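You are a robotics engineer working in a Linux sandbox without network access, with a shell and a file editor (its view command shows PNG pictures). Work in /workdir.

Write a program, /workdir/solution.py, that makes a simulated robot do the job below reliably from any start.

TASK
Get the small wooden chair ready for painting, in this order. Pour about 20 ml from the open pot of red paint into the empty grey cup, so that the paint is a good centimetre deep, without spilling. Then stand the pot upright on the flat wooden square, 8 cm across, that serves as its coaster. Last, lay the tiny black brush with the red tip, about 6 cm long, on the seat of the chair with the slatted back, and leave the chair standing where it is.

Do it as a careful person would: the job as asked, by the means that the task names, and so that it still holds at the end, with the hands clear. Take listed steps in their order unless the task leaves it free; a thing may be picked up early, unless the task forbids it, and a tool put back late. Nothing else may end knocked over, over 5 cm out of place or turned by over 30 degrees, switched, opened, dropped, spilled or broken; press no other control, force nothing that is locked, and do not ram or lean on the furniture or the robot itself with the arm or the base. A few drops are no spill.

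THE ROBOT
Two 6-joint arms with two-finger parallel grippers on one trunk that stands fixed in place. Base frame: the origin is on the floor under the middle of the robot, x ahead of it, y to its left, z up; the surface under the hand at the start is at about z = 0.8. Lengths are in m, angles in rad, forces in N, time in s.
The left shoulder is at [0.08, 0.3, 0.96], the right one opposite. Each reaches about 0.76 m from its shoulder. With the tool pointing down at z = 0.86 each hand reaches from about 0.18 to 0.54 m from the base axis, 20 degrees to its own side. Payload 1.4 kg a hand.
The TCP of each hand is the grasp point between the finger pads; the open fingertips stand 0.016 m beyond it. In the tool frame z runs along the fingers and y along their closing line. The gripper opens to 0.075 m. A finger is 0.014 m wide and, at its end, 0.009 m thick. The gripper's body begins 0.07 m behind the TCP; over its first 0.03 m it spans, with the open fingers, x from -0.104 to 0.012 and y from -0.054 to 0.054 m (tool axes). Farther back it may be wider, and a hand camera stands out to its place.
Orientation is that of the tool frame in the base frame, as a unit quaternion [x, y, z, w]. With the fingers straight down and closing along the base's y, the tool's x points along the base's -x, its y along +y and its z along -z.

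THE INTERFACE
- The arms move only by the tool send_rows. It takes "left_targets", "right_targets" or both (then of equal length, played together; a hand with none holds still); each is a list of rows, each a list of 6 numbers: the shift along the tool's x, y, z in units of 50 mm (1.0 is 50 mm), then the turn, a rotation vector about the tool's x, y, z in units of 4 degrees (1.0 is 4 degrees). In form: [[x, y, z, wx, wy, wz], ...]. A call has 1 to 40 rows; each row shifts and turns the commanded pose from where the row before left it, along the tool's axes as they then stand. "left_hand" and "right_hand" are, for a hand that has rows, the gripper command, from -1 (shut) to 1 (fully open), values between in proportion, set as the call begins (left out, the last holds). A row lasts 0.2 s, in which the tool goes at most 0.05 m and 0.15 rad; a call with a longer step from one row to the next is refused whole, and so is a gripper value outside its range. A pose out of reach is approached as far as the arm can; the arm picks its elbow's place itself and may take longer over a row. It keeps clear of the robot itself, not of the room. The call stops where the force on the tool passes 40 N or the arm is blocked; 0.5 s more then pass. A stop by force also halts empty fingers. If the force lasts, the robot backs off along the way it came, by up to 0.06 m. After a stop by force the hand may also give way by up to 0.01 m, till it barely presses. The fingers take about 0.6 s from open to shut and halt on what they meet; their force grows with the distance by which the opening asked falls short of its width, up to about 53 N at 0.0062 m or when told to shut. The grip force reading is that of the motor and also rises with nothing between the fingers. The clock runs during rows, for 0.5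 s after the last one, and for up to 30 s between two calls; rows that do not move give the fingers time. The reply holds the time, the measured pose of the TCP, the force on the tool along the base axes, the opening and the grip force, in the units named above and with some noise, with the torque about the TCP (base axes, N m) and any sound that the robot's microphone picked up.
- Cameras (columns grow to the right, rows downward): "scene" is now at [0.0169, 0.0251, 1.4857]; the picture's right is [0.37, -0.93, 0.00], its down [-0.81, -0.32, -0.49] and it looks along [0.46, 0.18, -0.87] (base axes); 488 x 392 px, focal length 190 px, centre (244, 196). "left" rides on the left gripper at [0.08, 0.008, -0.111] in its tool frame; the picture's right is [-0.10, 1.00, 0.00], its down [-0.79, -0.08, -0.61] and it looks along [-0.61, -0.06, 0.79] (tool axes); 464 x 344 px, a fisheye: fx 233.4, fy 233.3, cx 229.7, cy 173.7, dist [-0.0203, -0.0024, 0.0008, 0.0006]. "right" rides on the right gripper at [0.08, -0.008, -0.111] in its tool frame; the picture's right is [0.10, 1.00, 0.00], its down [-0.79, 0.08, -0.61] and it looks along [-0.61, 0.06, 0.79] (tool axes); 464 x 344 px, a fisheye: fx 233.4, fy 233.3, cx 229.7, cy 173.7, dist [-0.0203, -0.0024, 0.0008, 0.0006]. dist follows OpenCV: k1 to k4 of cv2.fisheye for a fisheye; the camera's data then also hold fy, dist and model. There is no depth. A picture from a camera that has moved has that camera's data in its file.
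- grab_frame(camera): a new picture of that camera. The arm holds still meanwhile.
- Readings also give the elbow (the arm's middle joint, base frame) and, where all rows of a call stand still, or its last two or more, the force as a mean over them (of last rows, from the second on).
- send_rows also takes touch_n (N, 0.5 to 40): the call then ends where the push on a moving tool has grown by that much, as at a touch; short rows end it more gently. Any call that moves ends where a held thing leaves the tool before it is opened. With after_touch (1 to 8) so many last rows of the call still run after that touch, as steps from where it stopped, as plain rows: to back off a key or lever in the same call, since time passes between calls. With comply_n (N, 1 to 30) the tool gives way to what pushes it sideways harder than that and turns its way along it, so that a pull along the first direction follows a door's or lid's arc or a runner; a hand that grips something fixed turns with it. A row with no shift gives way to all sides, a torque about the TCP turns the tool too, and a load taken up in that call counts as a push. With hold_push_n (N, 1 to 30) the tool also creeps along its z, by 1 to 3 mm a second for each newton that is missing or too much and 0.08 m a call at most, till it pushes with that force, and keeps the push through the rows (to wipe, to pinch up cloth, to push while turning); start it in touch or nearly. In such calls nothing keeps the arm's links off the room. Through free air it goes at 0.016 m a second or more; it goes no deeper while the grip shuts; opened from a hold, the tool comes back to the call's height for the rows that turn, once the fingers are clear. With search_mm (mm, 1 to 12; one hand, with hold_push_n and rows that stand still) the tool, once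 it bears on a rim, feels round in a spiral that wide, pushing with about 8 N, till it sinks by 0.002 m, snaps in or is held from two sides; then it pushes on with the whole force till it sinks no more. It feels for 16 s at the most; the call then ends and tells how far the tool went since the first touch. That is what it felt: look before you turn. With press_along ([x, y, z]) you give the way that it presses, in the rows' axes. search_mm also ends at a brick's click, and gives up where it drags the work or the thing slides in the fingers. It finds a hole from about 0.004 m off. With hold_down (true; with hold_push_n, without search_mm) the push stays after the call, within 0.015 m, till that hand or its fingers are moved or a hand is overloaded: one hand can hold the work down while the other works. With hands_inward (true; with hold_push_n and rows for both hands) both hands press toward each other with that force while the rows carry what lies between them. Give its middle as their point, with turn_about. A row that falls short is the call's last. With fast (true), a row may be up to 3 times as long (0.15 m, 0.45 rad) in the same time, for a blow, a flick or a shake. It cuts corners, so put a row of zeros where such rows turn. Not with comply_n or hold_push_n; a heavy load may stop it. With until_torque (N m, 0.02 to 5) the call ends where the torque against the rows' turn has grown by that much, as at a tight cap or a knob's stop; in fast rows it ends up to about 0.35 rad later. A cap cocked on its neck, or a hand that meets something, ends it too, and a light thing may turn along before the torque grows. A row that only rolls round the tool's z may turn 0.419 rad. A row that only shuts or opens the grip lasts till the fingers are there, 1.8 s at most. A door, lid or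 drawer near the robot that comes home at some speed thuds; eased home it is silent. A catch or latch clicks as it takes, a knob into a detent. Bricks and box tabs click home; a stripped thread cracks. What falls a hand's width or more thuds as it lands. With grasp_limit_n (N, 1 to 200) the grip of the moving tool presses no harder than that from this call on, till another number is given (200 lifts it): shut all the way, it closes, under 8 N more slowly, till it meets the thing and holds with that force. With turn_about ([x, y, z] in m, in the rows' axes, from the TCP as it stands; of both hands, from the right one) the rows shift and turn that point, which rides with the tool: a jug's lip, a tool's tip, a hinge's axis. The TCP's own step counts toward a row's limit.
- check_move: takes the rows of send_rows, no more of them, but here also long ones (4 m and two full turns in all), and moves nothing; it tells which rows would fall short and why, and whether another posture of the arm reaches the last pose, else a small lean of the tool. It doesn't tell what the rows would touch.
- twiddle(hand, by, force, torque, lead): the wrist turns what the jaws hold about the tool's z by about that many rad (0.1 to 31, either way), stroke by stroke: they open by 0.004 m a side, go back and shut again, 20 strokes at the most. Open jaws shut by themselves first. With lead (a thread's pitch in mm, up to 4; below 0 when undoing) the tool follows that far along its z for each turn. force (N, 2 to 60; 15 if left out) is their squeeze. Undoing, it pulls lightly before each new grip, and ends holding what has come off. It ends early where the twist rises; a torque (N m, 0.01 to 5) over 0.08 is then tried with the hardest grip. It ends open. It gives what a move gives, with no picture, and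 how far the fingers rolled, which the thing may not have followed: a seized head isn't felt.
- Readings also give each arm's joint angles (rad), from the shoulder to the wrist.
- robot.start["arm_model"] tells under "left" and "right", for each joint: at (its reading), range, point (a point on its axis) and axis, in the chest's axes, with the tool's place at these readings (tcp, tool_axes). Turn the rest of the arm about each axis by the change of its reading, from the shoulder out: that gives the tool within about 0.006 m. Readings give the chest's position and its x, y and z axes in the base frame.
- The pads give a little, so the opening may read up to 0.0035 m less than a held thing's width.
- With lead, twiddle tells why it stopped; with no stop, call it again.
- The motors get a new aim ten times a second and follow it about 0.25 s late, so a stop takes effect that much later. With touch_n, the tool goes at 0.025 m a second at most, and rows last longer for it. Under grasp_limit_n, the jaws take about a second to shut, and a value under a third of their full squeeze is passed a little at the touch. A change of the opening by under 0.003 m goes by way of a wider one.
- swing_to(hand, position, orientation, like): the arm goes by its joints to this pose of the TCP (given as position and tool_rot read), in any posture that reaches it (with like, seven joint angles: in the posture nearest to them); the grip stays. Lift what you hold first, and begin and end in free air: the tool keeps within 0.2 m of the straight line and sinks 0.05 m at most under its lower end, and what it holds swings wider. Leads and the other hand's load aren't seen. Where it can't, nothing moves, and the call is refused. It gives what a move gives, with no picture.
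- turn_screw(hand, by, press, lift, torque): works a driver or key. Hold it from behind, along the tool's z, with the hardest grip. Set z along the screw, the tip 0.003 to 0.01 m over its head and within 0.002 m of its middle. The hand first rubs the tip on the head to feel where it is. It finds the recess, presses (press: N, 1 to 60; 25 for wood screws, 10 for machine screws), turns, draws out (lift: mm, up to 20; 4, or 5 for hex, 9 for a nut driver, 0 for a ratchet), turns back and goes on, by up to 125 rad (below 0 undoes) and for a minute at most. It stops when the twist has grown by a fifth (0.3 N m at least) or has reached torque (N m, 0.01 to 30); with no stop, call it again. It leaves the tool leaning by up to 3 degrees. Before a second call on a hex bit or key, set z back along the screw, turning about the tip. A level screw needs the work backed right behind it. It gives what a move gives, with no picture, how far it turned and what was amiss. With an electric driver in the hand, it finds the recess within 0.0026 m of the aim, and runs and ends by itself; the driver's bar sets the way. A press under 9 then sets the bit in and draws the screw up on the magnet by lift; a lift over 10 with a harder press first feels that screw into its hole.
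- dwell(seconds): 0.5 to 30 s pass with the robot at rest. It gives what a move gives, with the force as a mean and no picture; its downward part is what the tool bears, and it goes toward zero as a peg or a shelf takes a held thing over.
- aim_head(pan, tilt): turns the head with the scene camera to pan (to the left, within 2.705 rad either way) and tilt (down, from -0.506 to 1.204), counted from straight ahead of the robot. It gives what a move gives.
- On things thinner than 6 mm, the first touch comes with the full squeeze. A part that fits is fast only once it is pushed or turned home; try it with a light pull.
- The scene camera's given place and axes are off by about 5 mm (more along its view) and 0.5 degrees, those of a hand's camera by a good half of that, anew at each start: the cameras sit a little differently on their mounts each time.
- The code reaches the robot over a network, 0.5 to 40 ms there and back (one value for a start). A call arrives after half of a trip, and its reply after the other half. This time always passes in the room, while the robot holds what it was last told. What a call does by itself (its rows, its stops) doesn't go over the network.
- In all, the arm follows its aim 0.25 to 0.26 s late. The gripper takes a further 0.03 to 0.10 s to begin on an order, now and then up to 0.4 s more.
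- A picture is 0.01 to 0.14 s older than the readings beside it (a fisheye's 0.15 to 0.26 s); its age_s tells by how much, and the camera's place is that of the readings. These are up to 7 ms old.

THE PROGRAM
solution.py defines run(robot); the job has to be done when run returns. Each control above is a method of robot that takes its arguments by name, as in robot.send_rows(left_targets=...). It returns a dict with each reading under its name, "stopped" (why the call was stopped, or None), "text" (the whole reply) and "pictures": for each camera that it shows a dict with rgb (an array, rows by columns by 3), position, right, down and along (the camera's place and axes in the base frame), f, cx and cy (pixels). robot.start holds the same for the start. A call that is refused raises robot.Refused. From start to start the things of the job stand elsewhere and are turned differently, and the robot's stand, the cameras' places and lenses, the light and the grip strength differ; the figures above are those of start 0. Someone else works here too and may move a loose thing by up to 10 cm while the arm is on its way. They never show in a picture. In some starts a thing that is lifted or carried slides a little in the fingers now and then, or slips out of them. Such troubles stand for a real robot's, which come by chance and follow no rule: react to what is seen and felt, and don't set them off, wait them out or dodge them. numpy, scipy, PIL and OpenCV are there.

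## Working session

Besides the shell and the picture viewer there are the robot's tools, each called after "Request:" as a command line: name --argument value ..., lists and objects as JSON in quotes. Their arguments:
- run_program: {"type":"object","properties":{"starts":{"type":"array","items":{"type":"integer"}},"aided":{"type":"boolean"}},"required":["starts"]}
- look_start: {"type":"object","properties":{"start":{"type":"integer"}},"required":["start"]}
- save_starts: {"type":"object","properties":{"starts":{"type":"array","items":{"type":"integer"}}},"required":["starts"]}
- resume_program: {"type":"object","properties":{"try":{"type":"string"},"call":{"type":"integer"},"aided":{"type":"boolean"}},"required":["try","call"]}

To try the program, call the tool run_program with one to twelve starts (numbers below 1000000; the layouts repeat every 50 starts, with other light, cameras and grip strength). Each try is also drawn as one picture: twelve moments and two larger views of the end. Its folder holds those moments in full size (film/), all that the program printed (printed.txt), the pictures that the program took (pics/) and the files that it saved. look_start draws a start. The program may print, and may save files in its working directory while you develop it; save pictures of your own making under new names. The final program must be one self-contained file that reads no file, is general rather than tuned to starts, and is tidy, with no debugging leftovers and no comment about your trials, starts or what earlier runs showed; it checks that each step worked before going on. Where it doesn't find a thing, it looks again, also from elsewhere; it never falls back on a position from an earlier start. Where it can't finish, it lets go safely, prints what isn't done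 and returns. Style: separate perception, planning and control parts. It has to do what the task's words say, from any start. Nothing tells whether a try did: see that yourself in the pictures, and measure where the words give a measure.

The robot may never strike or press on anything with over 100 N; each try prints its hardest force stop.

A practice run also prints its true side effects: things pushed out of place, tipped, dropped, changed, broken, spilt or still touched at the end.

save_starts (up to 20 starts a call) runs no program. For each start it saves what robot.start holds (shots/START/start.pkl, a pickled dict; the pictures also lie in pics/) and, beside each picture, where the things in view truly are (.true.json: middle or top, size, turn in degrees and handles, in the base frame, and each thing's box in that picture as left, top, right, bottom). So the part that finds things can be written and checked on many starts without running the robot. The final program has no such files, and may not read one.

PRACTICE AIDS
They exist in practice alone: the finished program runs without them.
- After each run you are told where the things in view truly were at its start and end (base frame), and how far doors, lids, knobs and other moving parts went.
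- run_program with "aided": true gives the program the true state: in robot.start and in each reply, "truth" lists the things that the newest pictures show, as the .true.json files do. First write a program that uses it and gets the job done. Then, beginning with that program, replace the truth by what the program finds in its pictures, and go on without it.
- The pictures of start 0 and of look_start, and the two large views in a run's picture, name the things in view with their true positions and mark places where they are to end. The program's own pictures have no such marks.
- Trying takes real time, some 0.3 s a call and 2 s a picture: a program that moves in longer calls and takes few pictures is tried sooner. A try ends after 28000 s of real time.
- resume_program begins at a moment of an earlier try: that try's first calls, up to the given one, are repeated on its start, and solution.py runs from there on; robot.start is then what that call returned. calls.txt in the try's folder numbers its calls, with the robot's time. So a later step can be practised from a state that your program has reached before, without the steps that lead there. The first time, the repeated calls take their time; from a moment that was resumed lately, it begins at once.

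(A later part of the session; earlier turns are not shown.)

```bash
cd /workdir && cat src/a_geometry.py src/b1_outlines.py
```

```text
"""Pour paint into the cup, stand the pot on its coaster, lay the brush on the chair.

The file has five parts: geometry, perception, planning, control and the job itself.
Lengths are in metres and angles in radians; poses are in the robot's base frame.
"""
import contextlib
import copy
import itertools
from dataclasses import dataclass, field, replace

import cv2
import numpy as np
from scipy import ndimage
from scipy.spatial.transform import Rotation

# ======================================================================================
# Geometry: poses, the arms' kinematics and the sizes of the things
# ======================================================================================

UP = np.array([0.0, 0.0, 1.0])
TABLE_Z = 0.8
SIDES = {"left": 1.0, "right": -1.0}

POT_RADIUS, POT_HEIGHT, POT_MOUTH = 0.024, 0.047, 0.0208
POT_LABEL, POT_NECK, POT_INSIDE = (0.0058, 0.0282), (0.0225, 0.0435), (0.0223, 0.043)
CUP_RADIUS, CUP_HEIGHT, CUP_MOUTH, CUP_LIP = 0.030, 0.046, 0.0278, 0.0011
CUP_WALL = (0.0203, 0.0289)
CUP_FLOOR = (0.0197, 0.0032)
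COASTER_HALF, COASTER_HEIGHT = (0.035, 0.034), 0.009
BRUSH_HALF, BRUSH_RADIUS, BRUSH_HANDLE = 0.029, 0.0022, (-0.0194, 0.0136)
SEAT_HALF, SEAT_HEIGHT, CHAIR_HEIGHT, CHAIR_BACK = (0.0365, 0.0345), 0.070, 0.170, (-0.033, -0.047)

SHOULDER_OFFSET, UPPER_ARM, FOREARM, ELBOW_ZERO = 0.0197, 0.264, 0.2524, 0.2401
WRIST_DROP, HAND_LENGTH, HAND_OFFSET = 0.0741, 0.1662, 0.0439
FINGERTIP, FULL_OPENING = 0.016, 0.075
CAMERA_IN_TOOL = np.array([0.08, 0.0, -0.111])


def rad(degrees):
    return np.radians(np.asarray(degrees, float))


def norm(v):
    return np.linalg.norm(v, axis=-1)


def unit(v):
    v = np.asarray(v, float)
    return v / np.maximum(norm(v), 1e-12)[..., None]


def dot(a, b):
    return np.sum(a * b, axis=-1)


def vector(x, y, z):
    return np.stack(np.broadcast_arrays(x, y, z), axis=-1).astype(float)


def heading(azimuth):
    return vector(np.cos(azimuth), np.sin(azimuth), 0.0)


def azimuth_of(v):
    return np.arctan2(v[..., 1], v[..., 0])


def angle_between(a, b):
    return np.arctan2(norm(np.cross(a, b)), dot(a, b))


def wrap(angle):
    return (angle + np.pi) % (2 * np.pi) - np.pi


def turn(rotvec):
    """Rotation matrices for rotation vectors of any batch shape."""
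    rotvec = np.asarray(rotvec, float)
    return Rotation.from_rotvec(rotvec.reshape(-1, 3)).as_matrix().reshape(rotvec.shape + (3,))


def turn_vector(rot):
    return Rotation.from_matrix(rot.reshape(-1, 3, 3)).as_rotvec().reshape(rot.shape[:-1])


def yawed(angle):
    return turn(vector(0.0, 0.0, angle))


def align(a, b):
    """The shortest rotation that takes the direction a to the direction b."""
    return turn(unit(np.cross(a, b)) * angle_between(a, b)[..., None])


def grid(*axes):
    """All combinations of the given values, as one flat array for each axis."""
    return [g.ravel() for g in np.meshgrid(*axes, indexing="ij")]


@dataclass
class Pose:
    """A position and a rotation matrix; both may carry leading batch dimensions."""
    pos: np.ndarray
    rot: np.ndarray = field(default_factory=lambda: np.eye(3))

    def __matmul__(self, other):
        return Pose(self.point(other.pos), self.rot @ other.rot)

    def __getitem__(self, index):
        return Pose(self.pos[index], self.rot[index])

    def point(self, local):
        return self.pos + (self.rot @ np.asarray(local, float)[..., None])[..., 0]

    def points(self, local):
        return self.pos[..., None, :] + local @ np.swapaxes(self.rot, -1, -2)

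    def inverse(self):
        back = np.swapaxes(self.rot, -1, -2)
        return Pose(-(back @ self.pos[..., None])[..., 0], back)

    def shifted(self, by):
        return Pose(self.pos + by, self.rot)

    def axis(self, index):
        return self.rot[..., index]

    @property
    def yaw(self):
        return azimuth_of(self.axis(0))

    @property
    def tilt(self):
        return np.arccos(np.clip(self.rot[..., 2, 2], -1.0, 1.0))


def turn_between(a, b):
    return norm(turn_vector(np.swapaxes(a.rot, -1, -2) @ b.rot))


def on_table(x, y, yaw=0.0):
    return Pose(vector(x, y, TABLE_Z), yawed(yaw))


def pitched(angle):
    """Tips the top back toward -x, and so swings what points down forward."""
    return turn(vector(0.0, -angle, 0.0))


def tool_rotation(azimuth, pitch):
    """Fingers down and closing level, pitched forward along the azimuth."""
    return yawed(azimuth) @ pitched(pitch - np.pi)


def blend(start, goal, share):
    """The pose, or the poses, so large a share of the way from start to goal."""
    share = np.asarray(share)[..., None]
    return Pose(start.pos + share * (goal.pos - start.pos),
                start.rot @ turn(share * turn_vector(start.rot.T @ goal.rot)))


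def straight_line(start, goal, step=0.01):
    count = int(max(norm(goal.pos - start.pos), 0.2 * turn_between(start, goal)) / step) + 2
    return blend(start, goal, np.linspace(0.0, 1.0, count))


@dataclass
class Post:
    """An upright cylinder that stands on the table."""
    centre: np.ndarray
    radius: float
    height: float

    def distance(self, points):
        across = norm(points[..., :2] - self.centre[:2]) - self.radius
        above = points[..., 2] - TABLE_Z - self.height
        outside = np.hypot(np.maximum(across, 0.0), np.maximum(above, 0.0))
        return outside + np.minimum(np.maximum(across, above), 0.0)


@dataclass
class Block:
    pose: Pose
    half: tuple

    def distance(self, points):
        excess = np.abs((points - self.pose.pos) @ self.pose.rot) - self.half
        return norm(np.maximum(excess, 0.0)) + np.minimum(excess.max(axis=-1), 0.0)

    def hide(self, points, eye):
        """Which of the lines of sight through the points meet the block."""
        origin, rays = (eye - self.pose.pos) @ self.pose.rot, (points - eye) @ self.pose.rot
        middle, half = -origin / (rays + 1e-12), np.abs(self.half / (rays + 1e-12))
        return (middle - half).max(axis=-1) < (middle + half).min(axis=-1)

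    def ridges(self, spacing):
        """Rows of points along those of the block's edges that are long enough."""
        for axis, a, b in itertools.product(range(3), (-1, 1), (-1, 1)):
            count = int(2 * self.half[axis] / spacing)
            if count > 1:
                signs = vector(np.linspace(-1, 1, 2 * count + 1)[1::2], a, b)
                yield self.pose.points(np.roll(signs, axis, axis=1) * self.half)


@dataclass
class Balls:
    centres: np.ndarray
    radii: np.ndarray

    def __add__(self, other):
        return Balls(np.vstack([self.centres, other.centres]), np.append(self.radii, other.radii))

    def distance(self, points):
        points, centres = points.astype(np.float32), self.centres.astype(np.float32)
        square = (points ** 2).sum(-1)[..., None] - 2 * points @ centres.T + (centres ** 2).sum(-1)
        return (np.sqrt(np.maximum(square, 0.0)) - self.radii.astype(np.float32)).min(axis=-1)

    def hide(self, points, eye):
        """Which of the points have a ball between them and the eye."""
        centres = self.centres - eye
        along = unit(points - eye) @ centres.T
        met = (dot(centres, centres) - along ** 2 < self.radii ** 2) & (along > self.radii)
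        return (met & (along < norm(points - eye)[..., None])).any(axis=-1)


NO_BALLS = Balls(np.zeros((0, 3)), np.zeros(0))


def shoulder_axis(side):
    return np.array([0.06, 0.3 * SIDES[side], 0.96])


def arm_chain(side, joints):
    """The tool's pose, the shoulder, elbow and wrist points, and the wrist yaw axis, for
    joints given as swing, shoulder, elbow bend, wrist pitch, wrist yaw and roll."""
    swing, lift, bend, wrist_pitch, yaw, roll = (joints[..., [i]] for i in range(6))
    out = heading(swing[..., 0])
    shoulder = shoulder_axis(side) + SHOULDER_OFFSET * out
    elbow = shoulder + UPPER_ARM * (np.sin(lift) * out + np.cos(lift) * UP)
    wrist = elbow + FOREARM * (np.sin(lift + bend) * out + np.cos(lift + bend) * UP)
    pitch = np.pi - lift - bend - ELBOW_ZERO - wrist_pitch
    ahead = np.sin(pitch) * out - np.cos(pitch) * UP
    yaw_axis = -np.cos(pitch) * out - np.sin(pitch) * UP
    z = np.cos(yaw) * ahead + np.sin(yaw) * np.cross(UP, out)
    x = np.cos(roll) * yaw_axis + np.sin(roll) * np.cross(z, yaw_axis)
    tcp = wrist + WRIST_DROP * ahead + HAND_LENGTH * z + HAND_OFFSET * x
    return Pose(tcp, np.stack([x, np.cross(z, x), z], axis=-1)), shoulder, elbow, wrist, yaw_axis


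def forward(side, joints):
    return arm_chain(side, joints)[0]


def inverse(side, pose):
    """Elbow-up joints for a tool pose; a pose beyond reach gives a straight elbow."""
    x, z = pose.axis(0), pose.axis(2)
    hub = pose.pos - HAND_OFFSET * x - HAND_LENGTH * z - shoulder_axis(side)
    swing = azimuth_of(hub)
    out = heading(swing)
    yaw = np.arcsin(np.clip(dot(z, np.cross(UP, out)), -1.0, 1.0))
    pitch = np.arctan2(dot(z, out), -z[..., 2])
    reach = dot(hub, out) - SHOULDER_OFFSET - WRIST_DROP * np.sin(pitch)
    rise = hub[..., 2] + WRIST_DROP * np.cos(pitch)
    cosine = (reach ** 2 + rise ** 2 - UPPER_ARM ** 2 - FOREARM ** 2) / (2 * UPPER_ARM * FOREARM)
    bend = np.arccos(np.clip(cosine, -1.0, 1.0))
    lift = np.arctan2(reach, rise) - np.arctan2(FOREARM * np.sin(bend),
                                                UPPER_ARM + FOREARM * np.cos(bend))
    yaw_axis = -np.cos(pitch)[..., None] * out - np.sin(pitch)[..., None] * UP
    roll = np.arctan2(dot(x, np.cross(z, yaw_axis)), dot(x, yaw_axis))
    wrist_pitch = np.pi - pitch - lift - bend - ELBOW_ZERO
    return np.stack([swing, lift, bend, wrist_pitch, yaw, roll], axis=-1)


def gravity_load(side, joints, payload):
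    """The moment on each joint, in kg m, of rough masses at elbow, wrist, hand and TCP."""
    def raised_mass(q):
        tool, _, elbow, wrist, _ = arm_chain(side, q)
        hand = tool.point([-HAND_OFFSET, 0.0, -0.14])
        return (elbow + 0.9 * wrist + hand + payload * tool.pos)[..., 2]

    joints = joints[..., None, :]
    return (raised_mass(joints + 1e-4 * np.eye(6)) - raised_mass(joints)) / 1e-4


JOINT_LOW = np.array([-1.7, -1.0, 0.2, -1.49, -1.49, -2.02])
JOINT_HIGH = np.array([1.7, 1.9, 2.72, 1.49, 1.49, 2.02])


def joint_slack(joints):
    """About how far the tool can still move before a joint ends; below 0 it is past one."""
    room = np.minimum(joints - JOINT_LOW, JOINT_HIGH - joints)
    stretch = 0.25 * (UPPER_ARM + FOREARM) / 2 * (joints[..., 2] ** 2 - JOINT_LOW[2] ** 2)
    return np.minimum((room * [0.3, 0.3, 0.2, 0.15, 0.15, 0.1]).min(axis=-1), stretch)


# ======================================================================================
# Perception: outline models of the things, sought in and fitted to the pictures
# ======================================================================================

# Colour contrasts, as weights on red, green and blue after dividing by the table's colour.
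DARK = -np.ones(3) / 3
RED = np.array([1.0, -1.0, 0.0])
WARM = np.array([1.0, 0.0, -1.0])

CLOSE_RANGE, DISC_SPOTS = 0.55, 40


def table_points(step, x=(0.26, 0.80), y=(-0.42, 0.54)):
    return vector(*grid(np.arange(*x, step), np.arange(*y, step)), TABLE_Z)


class Picture:
    """A camera picture with its geometry; `screens` are balls that may hide things."""

    def __init__(self, shot, screens=NO_BALLS):
        axes = np.array([shot["right"], shot["down"], shot["along"]]).T
        self.camera = Pose(np.array(shot["position"]), Rotation.from_matrix(axes).as_matrix())
        self.focal = np.array([shot["f"], shot.get("fy", shot["f"])])
        self.centre = np.array([shot["cx"], shot["cy"]])
        self.lens = shot.get("dist")
        self.from_hand = self.lens is not None
        self.screens = screens
        self.colours = shot["rgb"].astype(np.float32)
        table = table_points(0.015)
        samples = self.sample(self.project(table[self.shows(table)]))
        bright = samples[samples.min(axis=1) >= np.median(samples.min(axis=1))]
        self.colours /= np.median(bright, axis=0)

    def project(self, points):
        local = (points - self.camera.pos) @ self.camera.rot
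        if self.from_hand:
            angle = np.arctan2(norm(local[..., :2]), local[..., 2])
            bent = angle * np.polyval([*self.lens[::-1], 1.0], angle ** 2)
            flat = unit(local[..., :2]) * bent[..., None]
        else:
            flat = local[..., :2] / np.maximum(local[..., 2:], 1e-3)
        return self.centre + self.focal * flat

    def pixel_size(self, point):
        return norm(point - self.camera.pos) / self.focal[0]

    def sample(self, pixels, image=None):
        image = self.colours if image is None else image
        count = pixels.size // 2
        padded = np.resize(pixels.astype(np.float32), (count // 1024 + 1, 1024, 2))
        values = cv2.remap(image, padded, None, cv2.INTER_LINEAR, borderMode=cv2.BORDER_REPLICATE)
        return values.reshape((-1,) + image.shape[2:])[:count].reshape(
            pixels.shape[:-1] + image.shape[2:])

    def shows(self, points):
        """Which points lie inside the picture with no screen in front of them."""
        pixels = self.project(points)
        seen = ((pixels > 2) & (pixels < np.array(self.colours.shape[1::-1]) - 3)).all(axis=-1)
        seen &= not self.from_hand or norm(pixels - self.centre) < 0.98 * self.focal[0]
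        return seen & ~self.screens.hide(points, self.camera.pos)

    def behind(self, screens):
        """The same picture with further screens."""
        picture = copy.copy(self)
        picture.screens = self.screens + screens
        return picture


def edge(points, inward, contrast, eye, reverse=-1.0):
    """Outline samples: the point, the way across the edge, the contrast that rises that way,
    and how much the reverse contrast counts (-1: against the edge, 1: just as well)."""
    across = unit(np.cross(np.gradient(points, axis=0), points - eye))
    across *= np.sign(dot(across, inward))[:, None]
    return np.hstack([points, across, np.tile([*contrast, reverse], (len(points), 1))])


def arc(radius, height, middle, half_span, count=16):
    return radius * heading(middle + np.linspace(-half_span, half_span, count)) + height * UP


def grazing_angle(radius, height, flare, eye):
    """How far round from the eye's side a round wall, widening upward by `flare`, is seen."""
    return np.arccos(np.clip((radius + flare * (eye[2] - height)) / norm(eye[:2]), -1.0, 1.0))


def pot_outline(eye):
    """The red label, the red neck ring and the far side of the rim."""
    facing, half = azimuth_of(eye), grazing_angle(POT_RADIUS, 0.0, 0.0, eye)
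    parts = [edge(arc(POT_RADIUS, POT_LABEL[0], facing, 0.8 * half), UP, 4 * RED, eye),
             edge(arc(POT_RADIUS, POT_LABEL[1], facing, 0.8 * half), -UP, 4 * RED, eye),
             edge(arc(POT_NECK[0], POT_NECK[1], facing, 0.8 * half), UP, 4 * RED, eye)]
    rim = arc(POT_NECK[0], POT_HEIGHT, facing + np.pi, np.pi - half, 20)
    parts.append(edge(rim, POT_HEIGHT * UP - rim, 4 * RED + 2 * DARK, eye))
    for outward in heading(facing + np.array([-half, half])):
        side = POT_RADIUS * outward + np.linspace(0.007, 0.024, 10)[:, None] * UP
        parts.append(edge(side, -outward, 4 * RED, eye))
    if norm(eye) > CLOSE_RANGE:
        return parts
    mouth = arc(POT_MOUTH, POT_HEIGHT - 0.0005, facing + np.pi, 1.2, 16)
    mouth = edge(mouth, mouth - POT_HEIGHT * UP, 8 * RED, eye)
    return [np.vstack([parts[0], parts[4]]), np.vstack([parts[1], parts[5]]), parts[2], np.vstack([parts[3], mouth])]


def cup_outline(eye):
    """The dark opening behind the near lip, the lip round the far side and, from close by,
    the tapering wall and its foot. Where light falls on them they outshine the table."""
    flare = (CUP_WALL[1] - CUP_WALL[0]) / CUP_HEIGHT
    facing, half = azimuth_of(eye), grazing_angle(CUP_WALL[0], 0.0, flare, eye)
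    close = norm(eye) < CLOSE_RANGE
    parts = []
    for quarter in range(4):
        outer = close and quarter > 0
        lip = arc(CUP_RADIUS - CUP_LIP, CUP_HEIGHT - CUP_LIP, facing + quarter * np.pi / 2, 0.73, 16)
        part = edge(lip, -lip * [1, 1, 0], (5 if close else 8) * DARK, eye, 0.7 if outer else -1.0)
        part[:, :3] += part[:, 3:6] * (-CUP_LIP if outer else CUP_LIP)
        parts.append(part)
    if not close:
        return [parts[0], np.vstack(parts[1:])]
    if half > 1.0:
        heights = np.linspace(0.004, 0.036, 20)[:, None]
        wall = [edge((CUP_WALL[0] + flare * heights) * outward + heights * UP, -outward, 5 * DARK, eye, 0.8)
                for outward in heading(facing + np.array([-half, half]))]
        wall.append(edge(arc(CUP_WALL[0], 0.0005, facing, 0.8 * half, 14), UP, 5 * DARK, eye, 0.8))
        parts.append(np.vstack(wall))
    return parts


def coaster_outline(eye):
    """The four sides of the top face."""
    corners = vector([1, -1, -1, 1], [1, 1, -1, -1], 1) * (COASTER_HALF + (COASTER_HEIGHT,))
    share = np.linspace(0.08, 0.92, 14)[:, None]
    return [edge(a + share * (b - a), -(a + b) * [1, 1, 0], 9 * WARM, eye)
            for a, b in zip(corners, np.roll(corners, 1, axis=0))]


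def brush_outline(eye):
    """Both sides and both ends of the black handle, and the red tip, which points along x."""
    ahead, middle = np.array([1.0, 0.0, 0.0]), BRUSH_RADIUS * UP
    aside = BRUSH_RADIUS * unit(np.cross(ahead, eye))
    handle = np.linspace(BRUSH_HANDLE[0] + 0.002, BRUSH_HANDLE[1] - 0.002, 12)[:, None] * ahead
    tip = np.linspace(BRUSH_HANDLE[1] + 0.003, BRUSH_HALF - 0.007, 4)[:, None] * ahead
    span = np.linspace(-0.4, 0.4, 4)[:, None] * aside
    parts = [edge(middle + handle + s * aside, -s * aside, 4 * DARK, eye) for s in (-1, 1)]
    parts.append(np.vstack([edge(middle + tip + 1.2 * s * aside, -s * aside, 6 * RED, eye)
                            for s in (-1, 1)]))
    parts.append(np.vstack([edge(middle + BRUSH_HANDLE[0] * ahead + span, ahead, 4 * DARK, eye),
                            edge(middle + BRUSH_HANDLE[1] * ahead + span, ahead, 6 * RED, eye)]))
    return parts


def beam(start, end, half_x, half_y):
    start, end = np.array(start), np.array(end)
    return Block(Pose((start + end) / 2, align(UP, unit(end - start))),
                 (half_x, half_y, norm(end - start) / 2))


def chair_timbers():
    """The seat, the legs and the back, each as a list of blocks; the chair faces along x."""
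    def rake(y, z):
        return np.interp(z, [SEAT_HEIGHT, CHAIR_HEIGHT], CHAIR_BACK), y, z

    seat = [beam((0, 0, SEAT_HEIGHT - 0.007), (0, 0, SEAT_HEIGHT), *SEAT_HALF)]
    legs = [beam((x, y, 0), (x, y, SEAT_HEIGHT), 0.005, 0.005)
            for x in (0.029, CHAIR_BACK[0]) for y in (-0.0295, 0.0295)]
    back = [beam(rake(y, SEAT_HEIGHT), rake(y, CHAIR_HEIGHT), 0.0045, 0.0055) for y in (-0.0295, 0.0295)]
    back += [beam(rake(0, z - 0.007), rake(0, z + 0.007), 0.0015, 0.0295) for z in (0.108, 0.133, 0.156)]
    return seat, legs, back


def chair_outline(eye):
    """The silhouette of the seat, of the legs and of the back."""
    groups = chair_timbers()
    blocks = sum(groups, [])
    parts = []
    for group in groups:
        samples = np.vstack([edge(line, block.pose.pos - line, 7 * WARM + 1.5 * DARK, eye)
                             for block in group for line in block.ridges(0.006)])
        beside = samples[:, :3] - 0.004 * norm(eye) * samples[:, 3:6]
        parts.append(samples[~np.any([block.hide(beside, eye) for block in blocks], axis=0)])
    return parts


def pot_colours(spots):
    return (spots @ RED).max(axis=-1) > 0.15


def vividness(spots):
    return np.ptp(spots, axis=-1) / (spots.max(axis=-1) + 0.25)


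def cup_colours(spots):
    """A mouth that is grey all over, unlike the lids with their coloured dabs."""
    vivid = vividness(spots[..., :DISC_SPOTS, :])
    return (vivid.max(axis=-1) < 0.25) & (np.median(vivid, axis=-1) < 0.18) & used_cup_colours(spots)


def used_cup_colours(spots):
    """A mouth that is shaded but not black, with neither green nor blue in it."""
    mouth = spots[..., :DISC_SPOTS, :]
    darkest, lighter = np.percentile(-mouth @ DARK, [0, 85], axis=-1)
    return ((mouth @ RED).min(axis=-1) > -0.08) & (darkest < 0.38) & (lighter > 0.24)


def close_cup_colours(spots):
    """Grey from mouth to foot, but for some paint."""
    grey = (vividness(spots) < 0.19) & (spots @ WARM < 0.06)
    paint = spots @ RED > 0.4 * spots[..., 0]
    lighter = np.percentile(-spots[..., :DISC_SPOTS, :] @ DARK, 85, axis=-1)
    return (np.mean(grey | paint, axis=-1) > 0.88) & (np.mean(grey, axis=-1) > 0.6) & (lighter > 0.18)


def coaster_colours(spots):
    """Pale wood, more yellow than the chair's."""
    warm, red = np.median(spots @ WARM, axis=-1), np.median(spots @ RED, axis=-1)
    return ((spots @ WARM).min(axis=-1) > 0.02) & (red < 0.75 * warm) & (red < 0.2)


def brush_colours(spots):
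    """A dark middle with bare table round it."""
    around = spots[..., 1:, :]
    darker = spots[..., 0, :] @ DARK - np.percentile(around @ DARK, 30, axis=-1) > 0.1
    return darker & (np.percentile(np.abs(around @ RED), 50, axis=-1) < 0.035)


def chair_colours(spots):
    red = np.median(spots @ RED, axis=-1)
    return (red > 0.04) & (red < 0.25)


def patch(half, height):
    return vector(*grid([0.0, -half, half], [0.0, -half, half]), height)


def disc(radius, height):
    index = np.arange(DISC_SPOTS)
    return radius * np.sqrt(index / DISC_SPOTS)[:, None] * heading(2.4 * index) + height * UP


def balls(centres, radius):
    return np.column_stack([centres, np.full(len(centres), radius)])


@dataclass(eq=False)
class Thing:
    """A kind of thing; its frame stands under its middle, on what it rests on.

    `outline` gives its edges as seen from an eye in that frame, `yaws` are the turns worth
    trying, `least_scores` are the poorest fits to accept from the head and from a hand,
    `colours` tests the colours at `spots`, and `body` is a set of balls that fills it.
    """
    name: str
    outline: callable
    yaws: np.ndarray
    least_scores: tuple
    colours: callable
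    spots: np.ndarray
    body: np.ndarray

    @property
    def middle(self):
        return self.spots[0]


POT = Thing("pot", pot_outline, rad([0]), (0.3, 0.3), pot_colours, patch(0.012, 0.025),
            balls(vector(0.0, 0.0, [0.017, 0.030]), 0.026))
CUP = Thing("cup", cup_outline, rad([0]), (0.55, 0.49), cup_colours,
            np.vstack([disc(0.022, CUP_HEIGHT), disc(0.016, 0.012)]),
            balls(vector(0.0, 0.0, [0.018, 0.034]), 0.029))
COASTER = Thing("coaster", coaster_outline, rad(np.arange(0, 90, 10)), (0.35, 0.3), coaster_colours,
                patch(0.018, COASTER_HEIGHT), balls(patch(0.024, 0.0), 0.018))
BRUSH = Thing("brush", brush_outline, rad(np.arange(0, 360, 10)), (0.47, 0.65), brush_colours,
              patch(0.014, BRUSH_RADIUS),
              balls(vector(np.linspace(-0.025, 0.025, 5), 0.0, BRUSH_RADIUS), 0.005))
CHAIR = Thing("chair", chair_outline, rad(np.arange(0, 360, 12)), (0.3, 0.34), chair_colours,
              patch(0.018, SEAT_HEIGHT),
              balls(np.vstack([patch(0.027, z)[[4, 5, 7, 8]] for z in (0.012, 0.037, 0.062)]
                              + [vector(-0.041, *grid([-0.022, 0.022], [0.09, 0.122, 0.155]))]), 0.022))
THINGS = (POT, CUP, COASTER, BRUSH, CHAIR)
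```

```bash
cd /workdir && cat src/b2_fit.py src/c1_paths.py
```

```text
@dataclass
class Sighting:
    pose: Pose
    score: float
    visible: float

    @property
    def merit(self):
        return self.score * min(self.visible + 0.3, 1.0)


def edge_response(picture, pixels, steps, samples):
    rise = dot(picture.sample(pixels + steps) - picture.sample(pixels - steps), samples[:, 6:9])
    return np.where(rise > 0, rise, -rise * samples[:, 9])


def in_picture(picture, pose, samples):
    """Pixels of the outline samples, and the unit steps across the edges there."""
    pixels = picture.project(pose.points(samples[:, :3]))
    beside = picture.project(pose.points(samples[:, :3] + 0.0005 * samples[:, 3:6]))
    return pixels, unit(beside - pixels)


def numbered(parts):
    return np.vstack(parts), np.repeat(np.arange(len(parts)), [len(part) for part in parts])


def visible_outline(picture, thing, pose):
    """The outline's samples that the picture shows, their parts' numbers, and their share."""
    samples, numbers = numbered(thing.outline(pose.inverse().point(picture.camera.pos)))
    seen = picture.shows(pose.points(samples[:, :3]))
    return samples[seen], numbers[seen], seen.mean()


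def outline_score(responses, numbers):
    """From 0 to 1; high only where every part of the outline lies on a matching edge."""
    means = [np.tanh(responses[..., numbers == n]).mean(axis=-1) for n in np.unique(numbers)]
    return np.exp(np.mean(np.log(np.maximum(means, 0.0) + 0.1), axis=0)) - 0.1


def judge(picture, thing, pose):
    samples, numbers, share = visible_outline(picture, thing, pose)
    if share < 0.2:
        return Sighting(pose, 0.0, share)
    pixels, normals = in_picture(picture, pose, samples)
    responses = edge_response(picture, pixels, 1.2 * normals, samples)
    return Sighting(pose, outline_score(responses, numbers), share)


def fit(picture, thing, pose, spread, prior=None, reaches=(5, 4, 3, 2, 2, 2)):
    """Pulls the outline onto the nearest matching edges. `spread` tells how far the pose
    may differ from the prior: along the thing's x, y and z, and in turns about them."""
    prior = prior or pose
    axes = np.kron(np.eye(2), prior.rot)
    stiffness = 1 / np.square(spread)
    if len(thing.yaws) == 1:
        stiffness[5] = 1e8
    for reach in reaches:
        samples, _, share = visible_outline(picture, thing, pose)
        if share < 0.2:
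            break
        pixels, normals = in_picture(picture, pose, samples)
        offsets = np.arange(-reach, reach + 0.1, 0.25)
        probes = pixels + offsets[:, None, None] * normals
        responses = edge_response(picture, probes, normals, samples)
        best = np.argmax(responses * np.exp(-0.5 * (offsets[:, None] / reach) ** 2), axis=0)
        near = np.abs(offsets[:, None] - offsets[best]) <= 1.0
        mass = near * np.maximum(responses, 1e-3) ** 4
        found = (mass * offsets[:, None]).sum(axis=0) / mass.sum(axis=0)
        trust = 0.25 * np.tanh(np.maximum(responses[best, np.arange(len(best))], 0.0))

        pivot = pose.point(thing.middle)
        nudges = 1e-4 * axes.T
        nudged = Pose(pivot + nudges[:, :3], turn(nudges[:, 3:])) @ pose.shifted(-pivot)
        slopes = dot(picture.project(nudged.points(samples[:, :3])) - pixels, normals).T / 1e-4
        drift = np.append(pivot - prior.point(thing.middle), turn_vector(pose.rot @ prior.rot.T)) @ axes
        step = np.zeros(6)
        for _ in range(4):
            weights = trust / (1 + ((found - slopes @ step) / (0.3 * reach)) ** 2)
            step = np.linalg.solve(slopes.T @ (weights[:, None] * slopes) + np.diag(stiffness),
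                                   slopes.T @ (weights * found) - stiffness * drift)
        step = axes @ step
        pose = Pose(pivot + step[:3], turn(step[3:])) @ pose.shifted(-pivot)
    return judge(picture, thing, pose)


def search(picture, thing, places, rotations, spread, count, apart):
    """Tries the outline at all places in all rotations and fits the best few, best first."""
    eye, middle = picture.camera.pos, np.median(places, axis=0)
    width = np.clip(0.002 / picture.pixel_size(middle), 1.2, 3.0)
    bearings = wrap(azimuth_of(eye - places) - azimuth_of(eye - middle))
    facing = yawed(bearings * (np.ptp(places, axis=0).max() > 0.15))
    scores = np.zeros((len(rotations), len(places)))
    for index, rot in enumerate(rotations):
        parts = [part[::len(part) // 25 + 1] for part in thing.outline(rot.T @ (eye - middle))]
        samples, numbers = numbered(parts)
        pixels, normals = in_picture(picture, Pose(places, facing @ rot), samples)
        scores[index] = outline_score(edge_response(picture, pixels, width * normals, samples), numbers)
    sightings = []
    while scores.max() > 0 and len(sightings) < count:
        index, best = np.unravel_index(np.argmax(scores), scores.shape)
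        sightings.append(fit(picture, thing, Pose(places[best], facing[best] @ rotations[index]),
                             spread, reaches=(1.5 * width + 0.2,) * 3 + (2, 2)))
        turned = norm(turn_vector(rotations @ rotations[index].T))
        scores[norm(places - places[best]) + 0.02 * turned[:, None] < apart] = 0.0
    return sorted(sightings, key=lambda sighting: -sighting.merit)


def track(picture, thing, expected, reach, spread, turns=(0.0,)):
    """The best sighting within `reach` of where the thing is expected, or None."""
    frame = align(UP, unit(picture.camera.pos - expected.point(thing.middle)))
    across = np.arange(-reach, reach + 0.001, 0.002)
    offsets = vector(*grid(across, across, 0.0))
    offsets = offsets[norm(offsets) < reach + 0.001]
    depths = [0.0, -reach / 2, reach / 2] if reach > 0.025 and thing is not BRUSH else [0.0]
    found = [s for depth in depths for s in search(picture, thing, expected.pos + (offsets + depth * UP) @ frame.T,
                                                   yawed(np.array(turns)) @ expected.rot, spread, 5, 0.0035)]
    found = sorted(found, key=lambda sighting: -sighting.merit)[:6]
    found = [fit(picture, thing, s.pose, spread, expected, reaches=(3, 2, 2)) for s in found]
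    best = max(found, default=None, key=lambda sighting: sighting.merit * np.exp(
        -(angle_between(sighting.pose.axis(2), expected.axis(2)) / 0.3) ** 2))
    return best if best and best.score > thing.least_scores[picture.from_hand] else None


def has_colours(picture, thing, places, test):
    return test(picture.sample(picture.project(places[..., None, :] + thing.spots)))


def likely_places(picture, thing, places, test):
    places = places[picture.shows(places + thing.middle)]
    return places[has_colours(picture, thing, places, test)]


def candidates(picture, thing, test):
    """The head's sightings of the thing anywhere on the table, where the colours pass the test."""
    places = likely_places(picture, thing, table_points(0.004), test)
    found = search(picture, thing, places, yawed(thing.yaws), ON_TABLE, 8, 0.015) if len(places) else []
    near = vector([0, -1, 1, 0, 0], [0, 0, 0, -1, 1], 0) * 0.002
    return [s for s in found if has_colours(picture, thing, s.pose.pos + near, test).any()]


def close_candidates(picture, thing, spot, radius):
    """A hand's sightings of the thing round a spot. The outline changes much from place to
    place, so the search goes tile by tile, and at three heights, since the table's is in doubt."""
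    area = table_points(0.003 if thing is BRUSH else 0.004)
    area = area[(norm(area[:, :2] - spot) < radius) & (norm(area - picture.camera.pos) < 0.9 * CLOSE_RANGE)]
    test, found = close_cup_colours if thing is CUP else thing.colours, []
    for height in [0.0] if thing is BRUSH else [0.0, -0.016, 0.016]:
        places = likely_places(picture, thing, area + height * UP, test)
        tiles = np.round((places[:, :2] - spot) / 0.1) @ [1, 10]
        for tile in np.unique(tiles):
            found += search(picture, thing, places[tiles == tile], yawed(thing.yaws), FROM_HAND, 2, 0.008)
    found = sorted(found, key=lambda sighting: -sighting.merit)[:10]
    found = [fit(picture, thing, s.pose, FROM_HAND, on_table(*s.pose.pos[:2], s.pose.yaw)) for s in found]
    return [s for s in found if s.visible > 0.7 and s.pose.tilt < rad(9) and abs(s.pose.pos[2] - TABLE_Z) < 0.033
            and has_colours(picture, thing, s.pose.pos, test)]


def body_balls(poses, without=(), margin=0.0):
    return sum((Balls(pose.points(thing.body[:, :3]), thing.body[:, 3] + margin)
                for thing, pose in poses.items() if thing not in without), NO_BALLS)


def assign(eye, options, settled):
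    """The best sighting for as many things as can have one, with no thing inside or behind another."""
    def apart(one, other):
        if {one[0], other[0]} == {POT, COASTER}:
            return True
        middle, body = one[1].point(one[0].middle), body_balls(dict([other]))
        return body.distance(middle) > 0 and (other[0] is BRUSH or not body.hide(middle, eye))

    def worth(choice):
        chosen = [(thing, s) for thing, s in zip(options, choice) if s]
        placed = [(thing, s.pose) for thing, s in chosen]
        pairs = itertools.chain(itertools.permutations(placed, 2), itertools.product(placed, settled))
        return sum(s.merit for _, s in chosen) if all(apart(*pair) for pair in pairs) else -1.0

    best = max(itertools.product(*[found[:4] + [None] for found in options.values()]), key=worth)
    return {thing: s for thing, s in zip(options, best) if s}


class Ground:
    """The table as the head camera shows it: where it is bare, and what else may stand on it.
    Whatever is neither bare table nor a known thing counts as up to 0.1 m high."""

    STEP = 0.01

    def __init__(self, picture, known):
        light = (-picture.colours @ DARK).astype(np.float32)
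        bare = (np.abs(picture.colours @ RED) < 0.05) & (np.abs(picture.colours @ WARM) < 0.08)
        bare &= (light > 0.45) & (ndimage.morphological_gradient(light, size=3) < 0.16)
        bare = ndimage.binary_opening(bare, iterations=2).astype(np.float32)

        cells = table_points(self.STEP)
        cells = cells.reshape(len(np.unique(cells[:, 0])), -1, 3)
        voxels = cells[:, :, None] + np.arange(11)[:, None] * self.STEP * UP
        on_bare = picture.sample(picture.project(voxels), bare) > 0.5
        shown = picture.shows(voxels)
        free = on_bare[..., 0] & shown[..., 0]
        patches = ndimage.label(free)[0]
        free = patches == np.argmax(np.bincount(patches[free]))

        eye = picture.camera.pos
        solid = np.logical_and.accumulate(~on_bare & shown & ~known.hide(2 * voxels - eye, eye), axis=2)
        beyond_front_edge = np.logical_or.accumulate(free, axis=0)
        standing = ndimage.binary_opening(solid[..., 1] & beyond_front_edge, np.ones((2, 2)))
        solid = np.pad(solid & standing[..., None], [(0, 0), (0, 0), (0, 20)])
        self.cells = cells
        self.bare_radius = self.STEP * ndimage.distance_transform_edt(np.pad(free, 1))[1:-1, 1:-1]
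        self.field = self.STEP * ndimage.distance_transform_edt(~solid)

    def distance(self, points):
        index = np.moveaxis((points - self.cells[0, 0]) / self.STEP, -1, 0)
        return ndimage.map_coordinates(self.field, index, order=1, mode="nearest")

    def bare_places(self, radius):
        return self.cells[::3, ::3][self.bare_radius[::3, ::3] >= radius]


def inner_radius(depth):
    """The radius of the cup's inside at a depth of paint."""
    return CUP_FLOOR[0] + (CUP_MOUTH - CUP_FLOOR[0]) * depth / (CUP_HEIGHT - CUP_FLOOR[1])


def millilitres(depth):
    low, high = inner_radius(0.0), inner_radius(depth)
    return 1e6 * np.pi * depth * (low ** 2 + low * high + high ** 2) / 3


def paint_depth(picture, cup):
    """How deep the paint in the cup is, from its line on the far wall; None where that is hidden."""
    eye = cup.inverse().point(picture.camera.pos)
    depths = np.arange(-0.003, 0.030, 0.0005)[:, None, None]
    wall = inner_radius(depths) * arc(1.0, 0.0, azimuth_of(eye) + np.pi, 1.1, 25)
    wall = wall + (CUP_FLOOR[1] + depths) * UP
    at_mouth = wall + (eye - wall) * (CUP_HEIGHT - wall[..., 2:]) / (eye[2] - wall[..., 2:])
    seen = (norm(at_mouth[..., :2]) < CUP_MOUTH - 0.001) & picture.shows(cup.points(wall))
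    colours = picture.sample(picture.project(cup.points(wall)))
    redness = colours @ RED / (colours[..., 0] + 0.1)
    fall, usable = redness[:-6] - redness[6:], seen[:-6] & seen[6:]
    steps = np.array([np.median(f[u]) if u.sum() >= 6 else np.nan for f, u in zip(fall, usable)])
    if not np.any(steps > 0.15):
        return 0.0 if np.isfinite(steps[:12]).any() and np.median(redness[:18][seen[:18]]) < 0.2 else None
    weights = np.nan_to_num(steps - 0.75 * np.nanmax(steps)).clip(0.0)
    weights[np.abs(np.arange(len(steps)) - np.nanargmax(steps)) > 5] = 0.0
    return float(weights @ depths[3:-3].ravel() / weights.sum())


# How far a fit may move a pose: along x, y and z, and in turns about them.
ON_TABLE = np.array([0.05, 0.05, 1e-5, 1e-4, 1e-4, 1.0])
FROM_HAND = np.array([0.03, 0.03, 0.012, 0.06, 0.06, 0.5])
IN_HAND = np.array([0.005, 0.003, 0.005, 0.04, 0.1, 0.1])


# ======================================================================================
# Planning: what is in the way, and where the hands go
# ======================================================================================

def hand_balls(opening):
    """Balls (x, y, z, radius) in the tool frame that outline the fingers and the hand."""
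    half = opening / 2
    finger = [(0.0, 0.004, 0.010, 0.006), (-0.002, 0.004, -0.002, 0.008),
              (-0.005, 0.005, -0.017, 0.011), (0.0, 0.006, -0.036, 0.010),
              (-0.022, 0.006, -0.036, 0.010), (0.001, 0.007, -0.056, 0.010),
              (-0.022, 0.007, -0.056, 0.010), (-0.045, 0.007, -0.056, 0.010),
              (-0.070, 0.007, -0.064, 0.009)]
    balls = [(x, s * (half + y), z, r) for x, y, z, r in finger for s in (-1, 1)]
    balls += [(x, 0.0, z, 0.010) for x, z in ((-0.022, -0.038), (-0.045, -0.056), (-0.01, -0.056))]
    wide = max(half + 0.004, 0.029)
    balls += [(x, y, -0.083, 0.014) for x in (-0.091, -0.068, -0.046, -0.024, -0.001)
              for y in (-wide, -wide / 3, wide / 3, wide)]
    balls += [(-HAND_OFFSET, 0.0, z, 0.032) for z in (-0.12, -0.15, -0.18)]
    balls += [(-0.088, 0.0, -0.118, 0.021), (0.087, 0.0, -0.119, 0.021)]
    balls += [(x, 0.0, -0.124, 0.009) for x in (0.02, 0.04, 0.06)]
    return np.array(balls)


FINGER_BALLS = 6
NO_LOAD = np.zeros((0, 4))


def robot_balls(side, joints, opening, load=NO_LOAD):
    """Centres and radii of the balls of the load, the hand and the arm, in this order."""
    tool, shoulder, elbow, wrist, yaw_axis = arm_chain(side, joints)
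    local = np.vstack([load, hand_balls(opening)])
    hub = tool.point([-HAND_OFFSET, 0.0, -HAND_LENGTH])
    links = [(hub - 0.07 * yaw_axis, 0.041), (wrist, 0.045), (wrist - 0.04 * yaw_axis, 0.035)]
    links += [(wrist + k * (elbow - wrist), 0.045) for k in (0.2, 0.4, 0.6, 0.8)]
    links += [(elbow + k * (shoulder - elbow), 0.055) for k in (0.0, 0.2, 0.4)]
    centres = np.concatenate([tool.points(local[:, :3]),
                              np.stack([centre for centre, _ in links], axis=-2)], axis=-2)
    return centres, np.concatenate([local[:, 3], [radius for _, radius in links]])


class TableTop:
    @staticmethod
    def distance(points):
        return points[..., 2] - TABLE_Z


ROBOT_STAND = [Block(Pose(np.array([-0.1, 0.0, 0.7])), (0.26, 0.5, 0.18)),
               Post(np.zeros(2), 0.08, 1.0)]
WORKSPACE_EDGE = Block(Pose(np.array([0.5, -1.0, 1.0])), (1.0, 0.49, 1.0))


def arm_obstacle(side, joints, opening, load=NO_LOAD):
    """An arm as the other arm has to see it, with room for the errors of both."""
    centres, radii = robot_balls(side, joints, opening, load)
    return Balls(centres, radii + 0.025)


def chair_obstacles(chair):
    """The seat with the legs under it, and the raked back."""
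    seat = Block(chair @ Pose(vector(0.0, 0.0, SEAT_HEIGHT / 2)), SEAT_HALF + (SEAT_HEIGHT / 2,))
    rise = (CHAIR_HEIGHT - SEAT_HEIGHT) / 2
    back = chair @ Pose(vector(-0.040, 0.0, SEAT_HEIGHT + rise), turn([0.0, -0.17, 0.0]))
    return [seat, Block(back, (0.006, SEAT_HALF[1], rise + 0.001))]


@dataclass
class Checker:
    """Measures the room round one arm, with a given opening and load, among obstacles.
    The fingertips and the load may touch the `supports`; the rest of the arm may not.
    The shape of the `clutter` is only a guess, so it makes the room scant but never nil.
    `correction` takes a planned pose to the one that the arm would read there."""
    side: str
    obstacles: list
    supports: list
    clutter: Ground
    opening: float
    load: np.ndarray
    correction: Pose

    def clearance(self, joints, offset=0.0):
        centres, radii = robot_balls(self.side, joints, self.opening, self.load)
        centres = centres - offset
        skip = len(self.load) + FINGER_BALLS
        gaps = [(shape.distance(centres) - radii).min(axis=-1) for shape in self.obstacles]
        gaps += [(shape.distance(centres) - radii)[..., skip:].min(axis=-1) for shape in self.supports]
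        if self.clutter:
            gaps.append(np.maximum((self.clutter.distance(centres) - radii).min(axis=-1) + 0.005, 0.009))
        return np.min(gaps, axis=0)

    def rate(self, tools, ample=0.02):
        """For a batch of tool poses, from 0 (impossible) to 1 (ample room and reach)."""
        joints = inverse(self.side, tools)
        slack = joint_slack(joints)
        if self.correction:
            slack = np.minimum(slack + 0.005, joint_slack(inverse(self.side, self.correction @ tools)))
        rating = np.tanh(np.maximum(slack, 0.0) / 0.018)
        reachable = np.flatnonzero(rating)
        for first in range(0, len(reachable), 1000):
            part = reachable[first:first + 1000]
            rating[part] *= np.tanh(np.maximum(self.clearance(joints[part]) - 0.003, 0.0) / ample)
        return rating


class JointSpace:
    """Paths of a hand that may turn as it likes."""
    scale = np.array([0.45, 0.45, 0.35, 0.22, 0.17, 0.1])
    wander = 1 / scale

    def __init__(self, side):
        self.side = side

    def state(self, pose):
        return inverse(self.side, pose)

    @staticmethod
    def joints(states):
        return states


class CarrySpace:
    """Paths on which a held vessel stays upright enough: its position, yaw, pitch and roll."""
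    scale = np.array([1.0, 1.0, 1.0, 0.12, 0.12, 0.12])
    wander = np.array([1.0, 1.0, 0.7, 6.0, 1.0, 0.0])

    def __init__(self, side, hold):
        self.side, self.hold = side, hold

    def state(self, pose):
        vessel = pose @ self.hold
        return np.append(vessel.pos, Rotation.from_matrix(vessel.rot).as_euler("ZYX"))

    def joints(self, states):
        angles = np.clip(states[:, 3:], [-np.pi, -0.6, -0.2], [np.pi, 0.3, 0.2])
        vessel = Pose(states[:, :3], Rotation.from_euler("ZYX", angles).as_matrix())
        return inverse(self.side, vessel @ self.hold.inverse())


def plan_path(space, checker, start, goal, margin, offset):
    """A joint path between two tool poses that keeps the margin, or None.

    Near the ends the margin may be as small as it is there. The search grows two
    random trees toward each other and then cuts the corners of the route it found.
    """
    ends = np.array([space.state(start), space.state(goal)])
    end_joints = space.joints(ends)
    end_room = np.minimum(checker.clearance(end_joints, offset), margin) - 0.003
    least_slack = min(joint_slack(end_joints).min() - 0.001, 0.001)
    random = np.random.default_rng(0)

    def between(a, b):
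        return np.linspace(a, b, int(norm((b - a) * space.scale) / 0.012) + 2)

    def allowed(states):
        joints = space.joints(states)
        apart = norm((states[:, None] - ends) * space.scale)
        needed = np.minimum((end_room + 0.12 * apart).min(axis=1), margin)
        return (joint_slack(joints) >= least_slack) & (checker.clearance(joints, offset) >= needed)

    def grow(tree, target):
        """Extends the tree toward the target; returns the new branch and whether it arrived."""
        branch = min(tree, key=lambda b: norm((b[-1] - target) * space.scale))
        states = between(branch[-1], target)
        blocked = np.flatnonzero(~allowed(states))
        count = blocked[0] if len(blocked) else len(states)
        if count > 2 or not len(blocked):
            branch = branch + [states[count - 1]]
            tree.append(branch)
        return branch, not len(blocked)

    trees = [[[ends[0]]], [[ends[1]]]]
    route, arrived = grow(trees[0], ends[1])
    for attempt in range(0 if arrived else 500):
        first = attempt % 2
        centre = ends[0] + random.random() * (ends[1] - ends[0])
        spread = 0.04 + 0.14 * min(attempt / 100, 1.0)
        near, _ = grow(trees[first], centre + random.normal(size=len(centre)) * spread * space.wander)
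        far, arrived = grow(trees[1 - first], near[-1])
        if arrived:
            route = near + far[-2::-1] if first == 0 else far + near[-2::-1]
            break
    if not arrived:
        return None
    path = np.vstack([between(a, b) for a, b in zip(route, route[1:])])
    for _ in range(80 if len(route) > 2 else 0):
        i, j = np.sort(random.choice(len(path), 2, replace=False))
        short = between(path[i], path[j])
        if allowed(short).all():
            path = np.vstack([path[:i], short, path[j + 1:]])
    return space.joints(path)


def plan_rise(side, start, height, most_pitch):
    """Straight up to the height, pitching forward only as far as the wrist needs it."""
    pitches = np.linspace(0.0, most_pitch, 50)
    across = np.cross(heading(inverse(side, start)[0]), UP)
    path = []
    for z in np.linspace(start.pos[2], max(height, start.pos[2]), 15):
        poses = Pose(vector(start.pos[0], start.pos[1], z), turn(pitches[:, None] * across) @ start.rot)
        joints = inverse(side, poses)
        usable = np.flatnonzero(joint_slack(joints) > 0.002)
        if not len(usable):
            break
        path.append(joints[usable[0]])
        pitches = pitches[usable[0]:]
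    return np.array(path).reshape(-1, 6)


def parked_pose(side, pitch=0.45):
    """Folded and swung outward, out of the head camera's view of the table."""
    swing = {"left": 1.15, "right": -0.2}[side]
    return forward(side, np.array([swing, -0.45, 1.85, min(1.5 - pitch, 1.4), 0.0, 0.0]))
```

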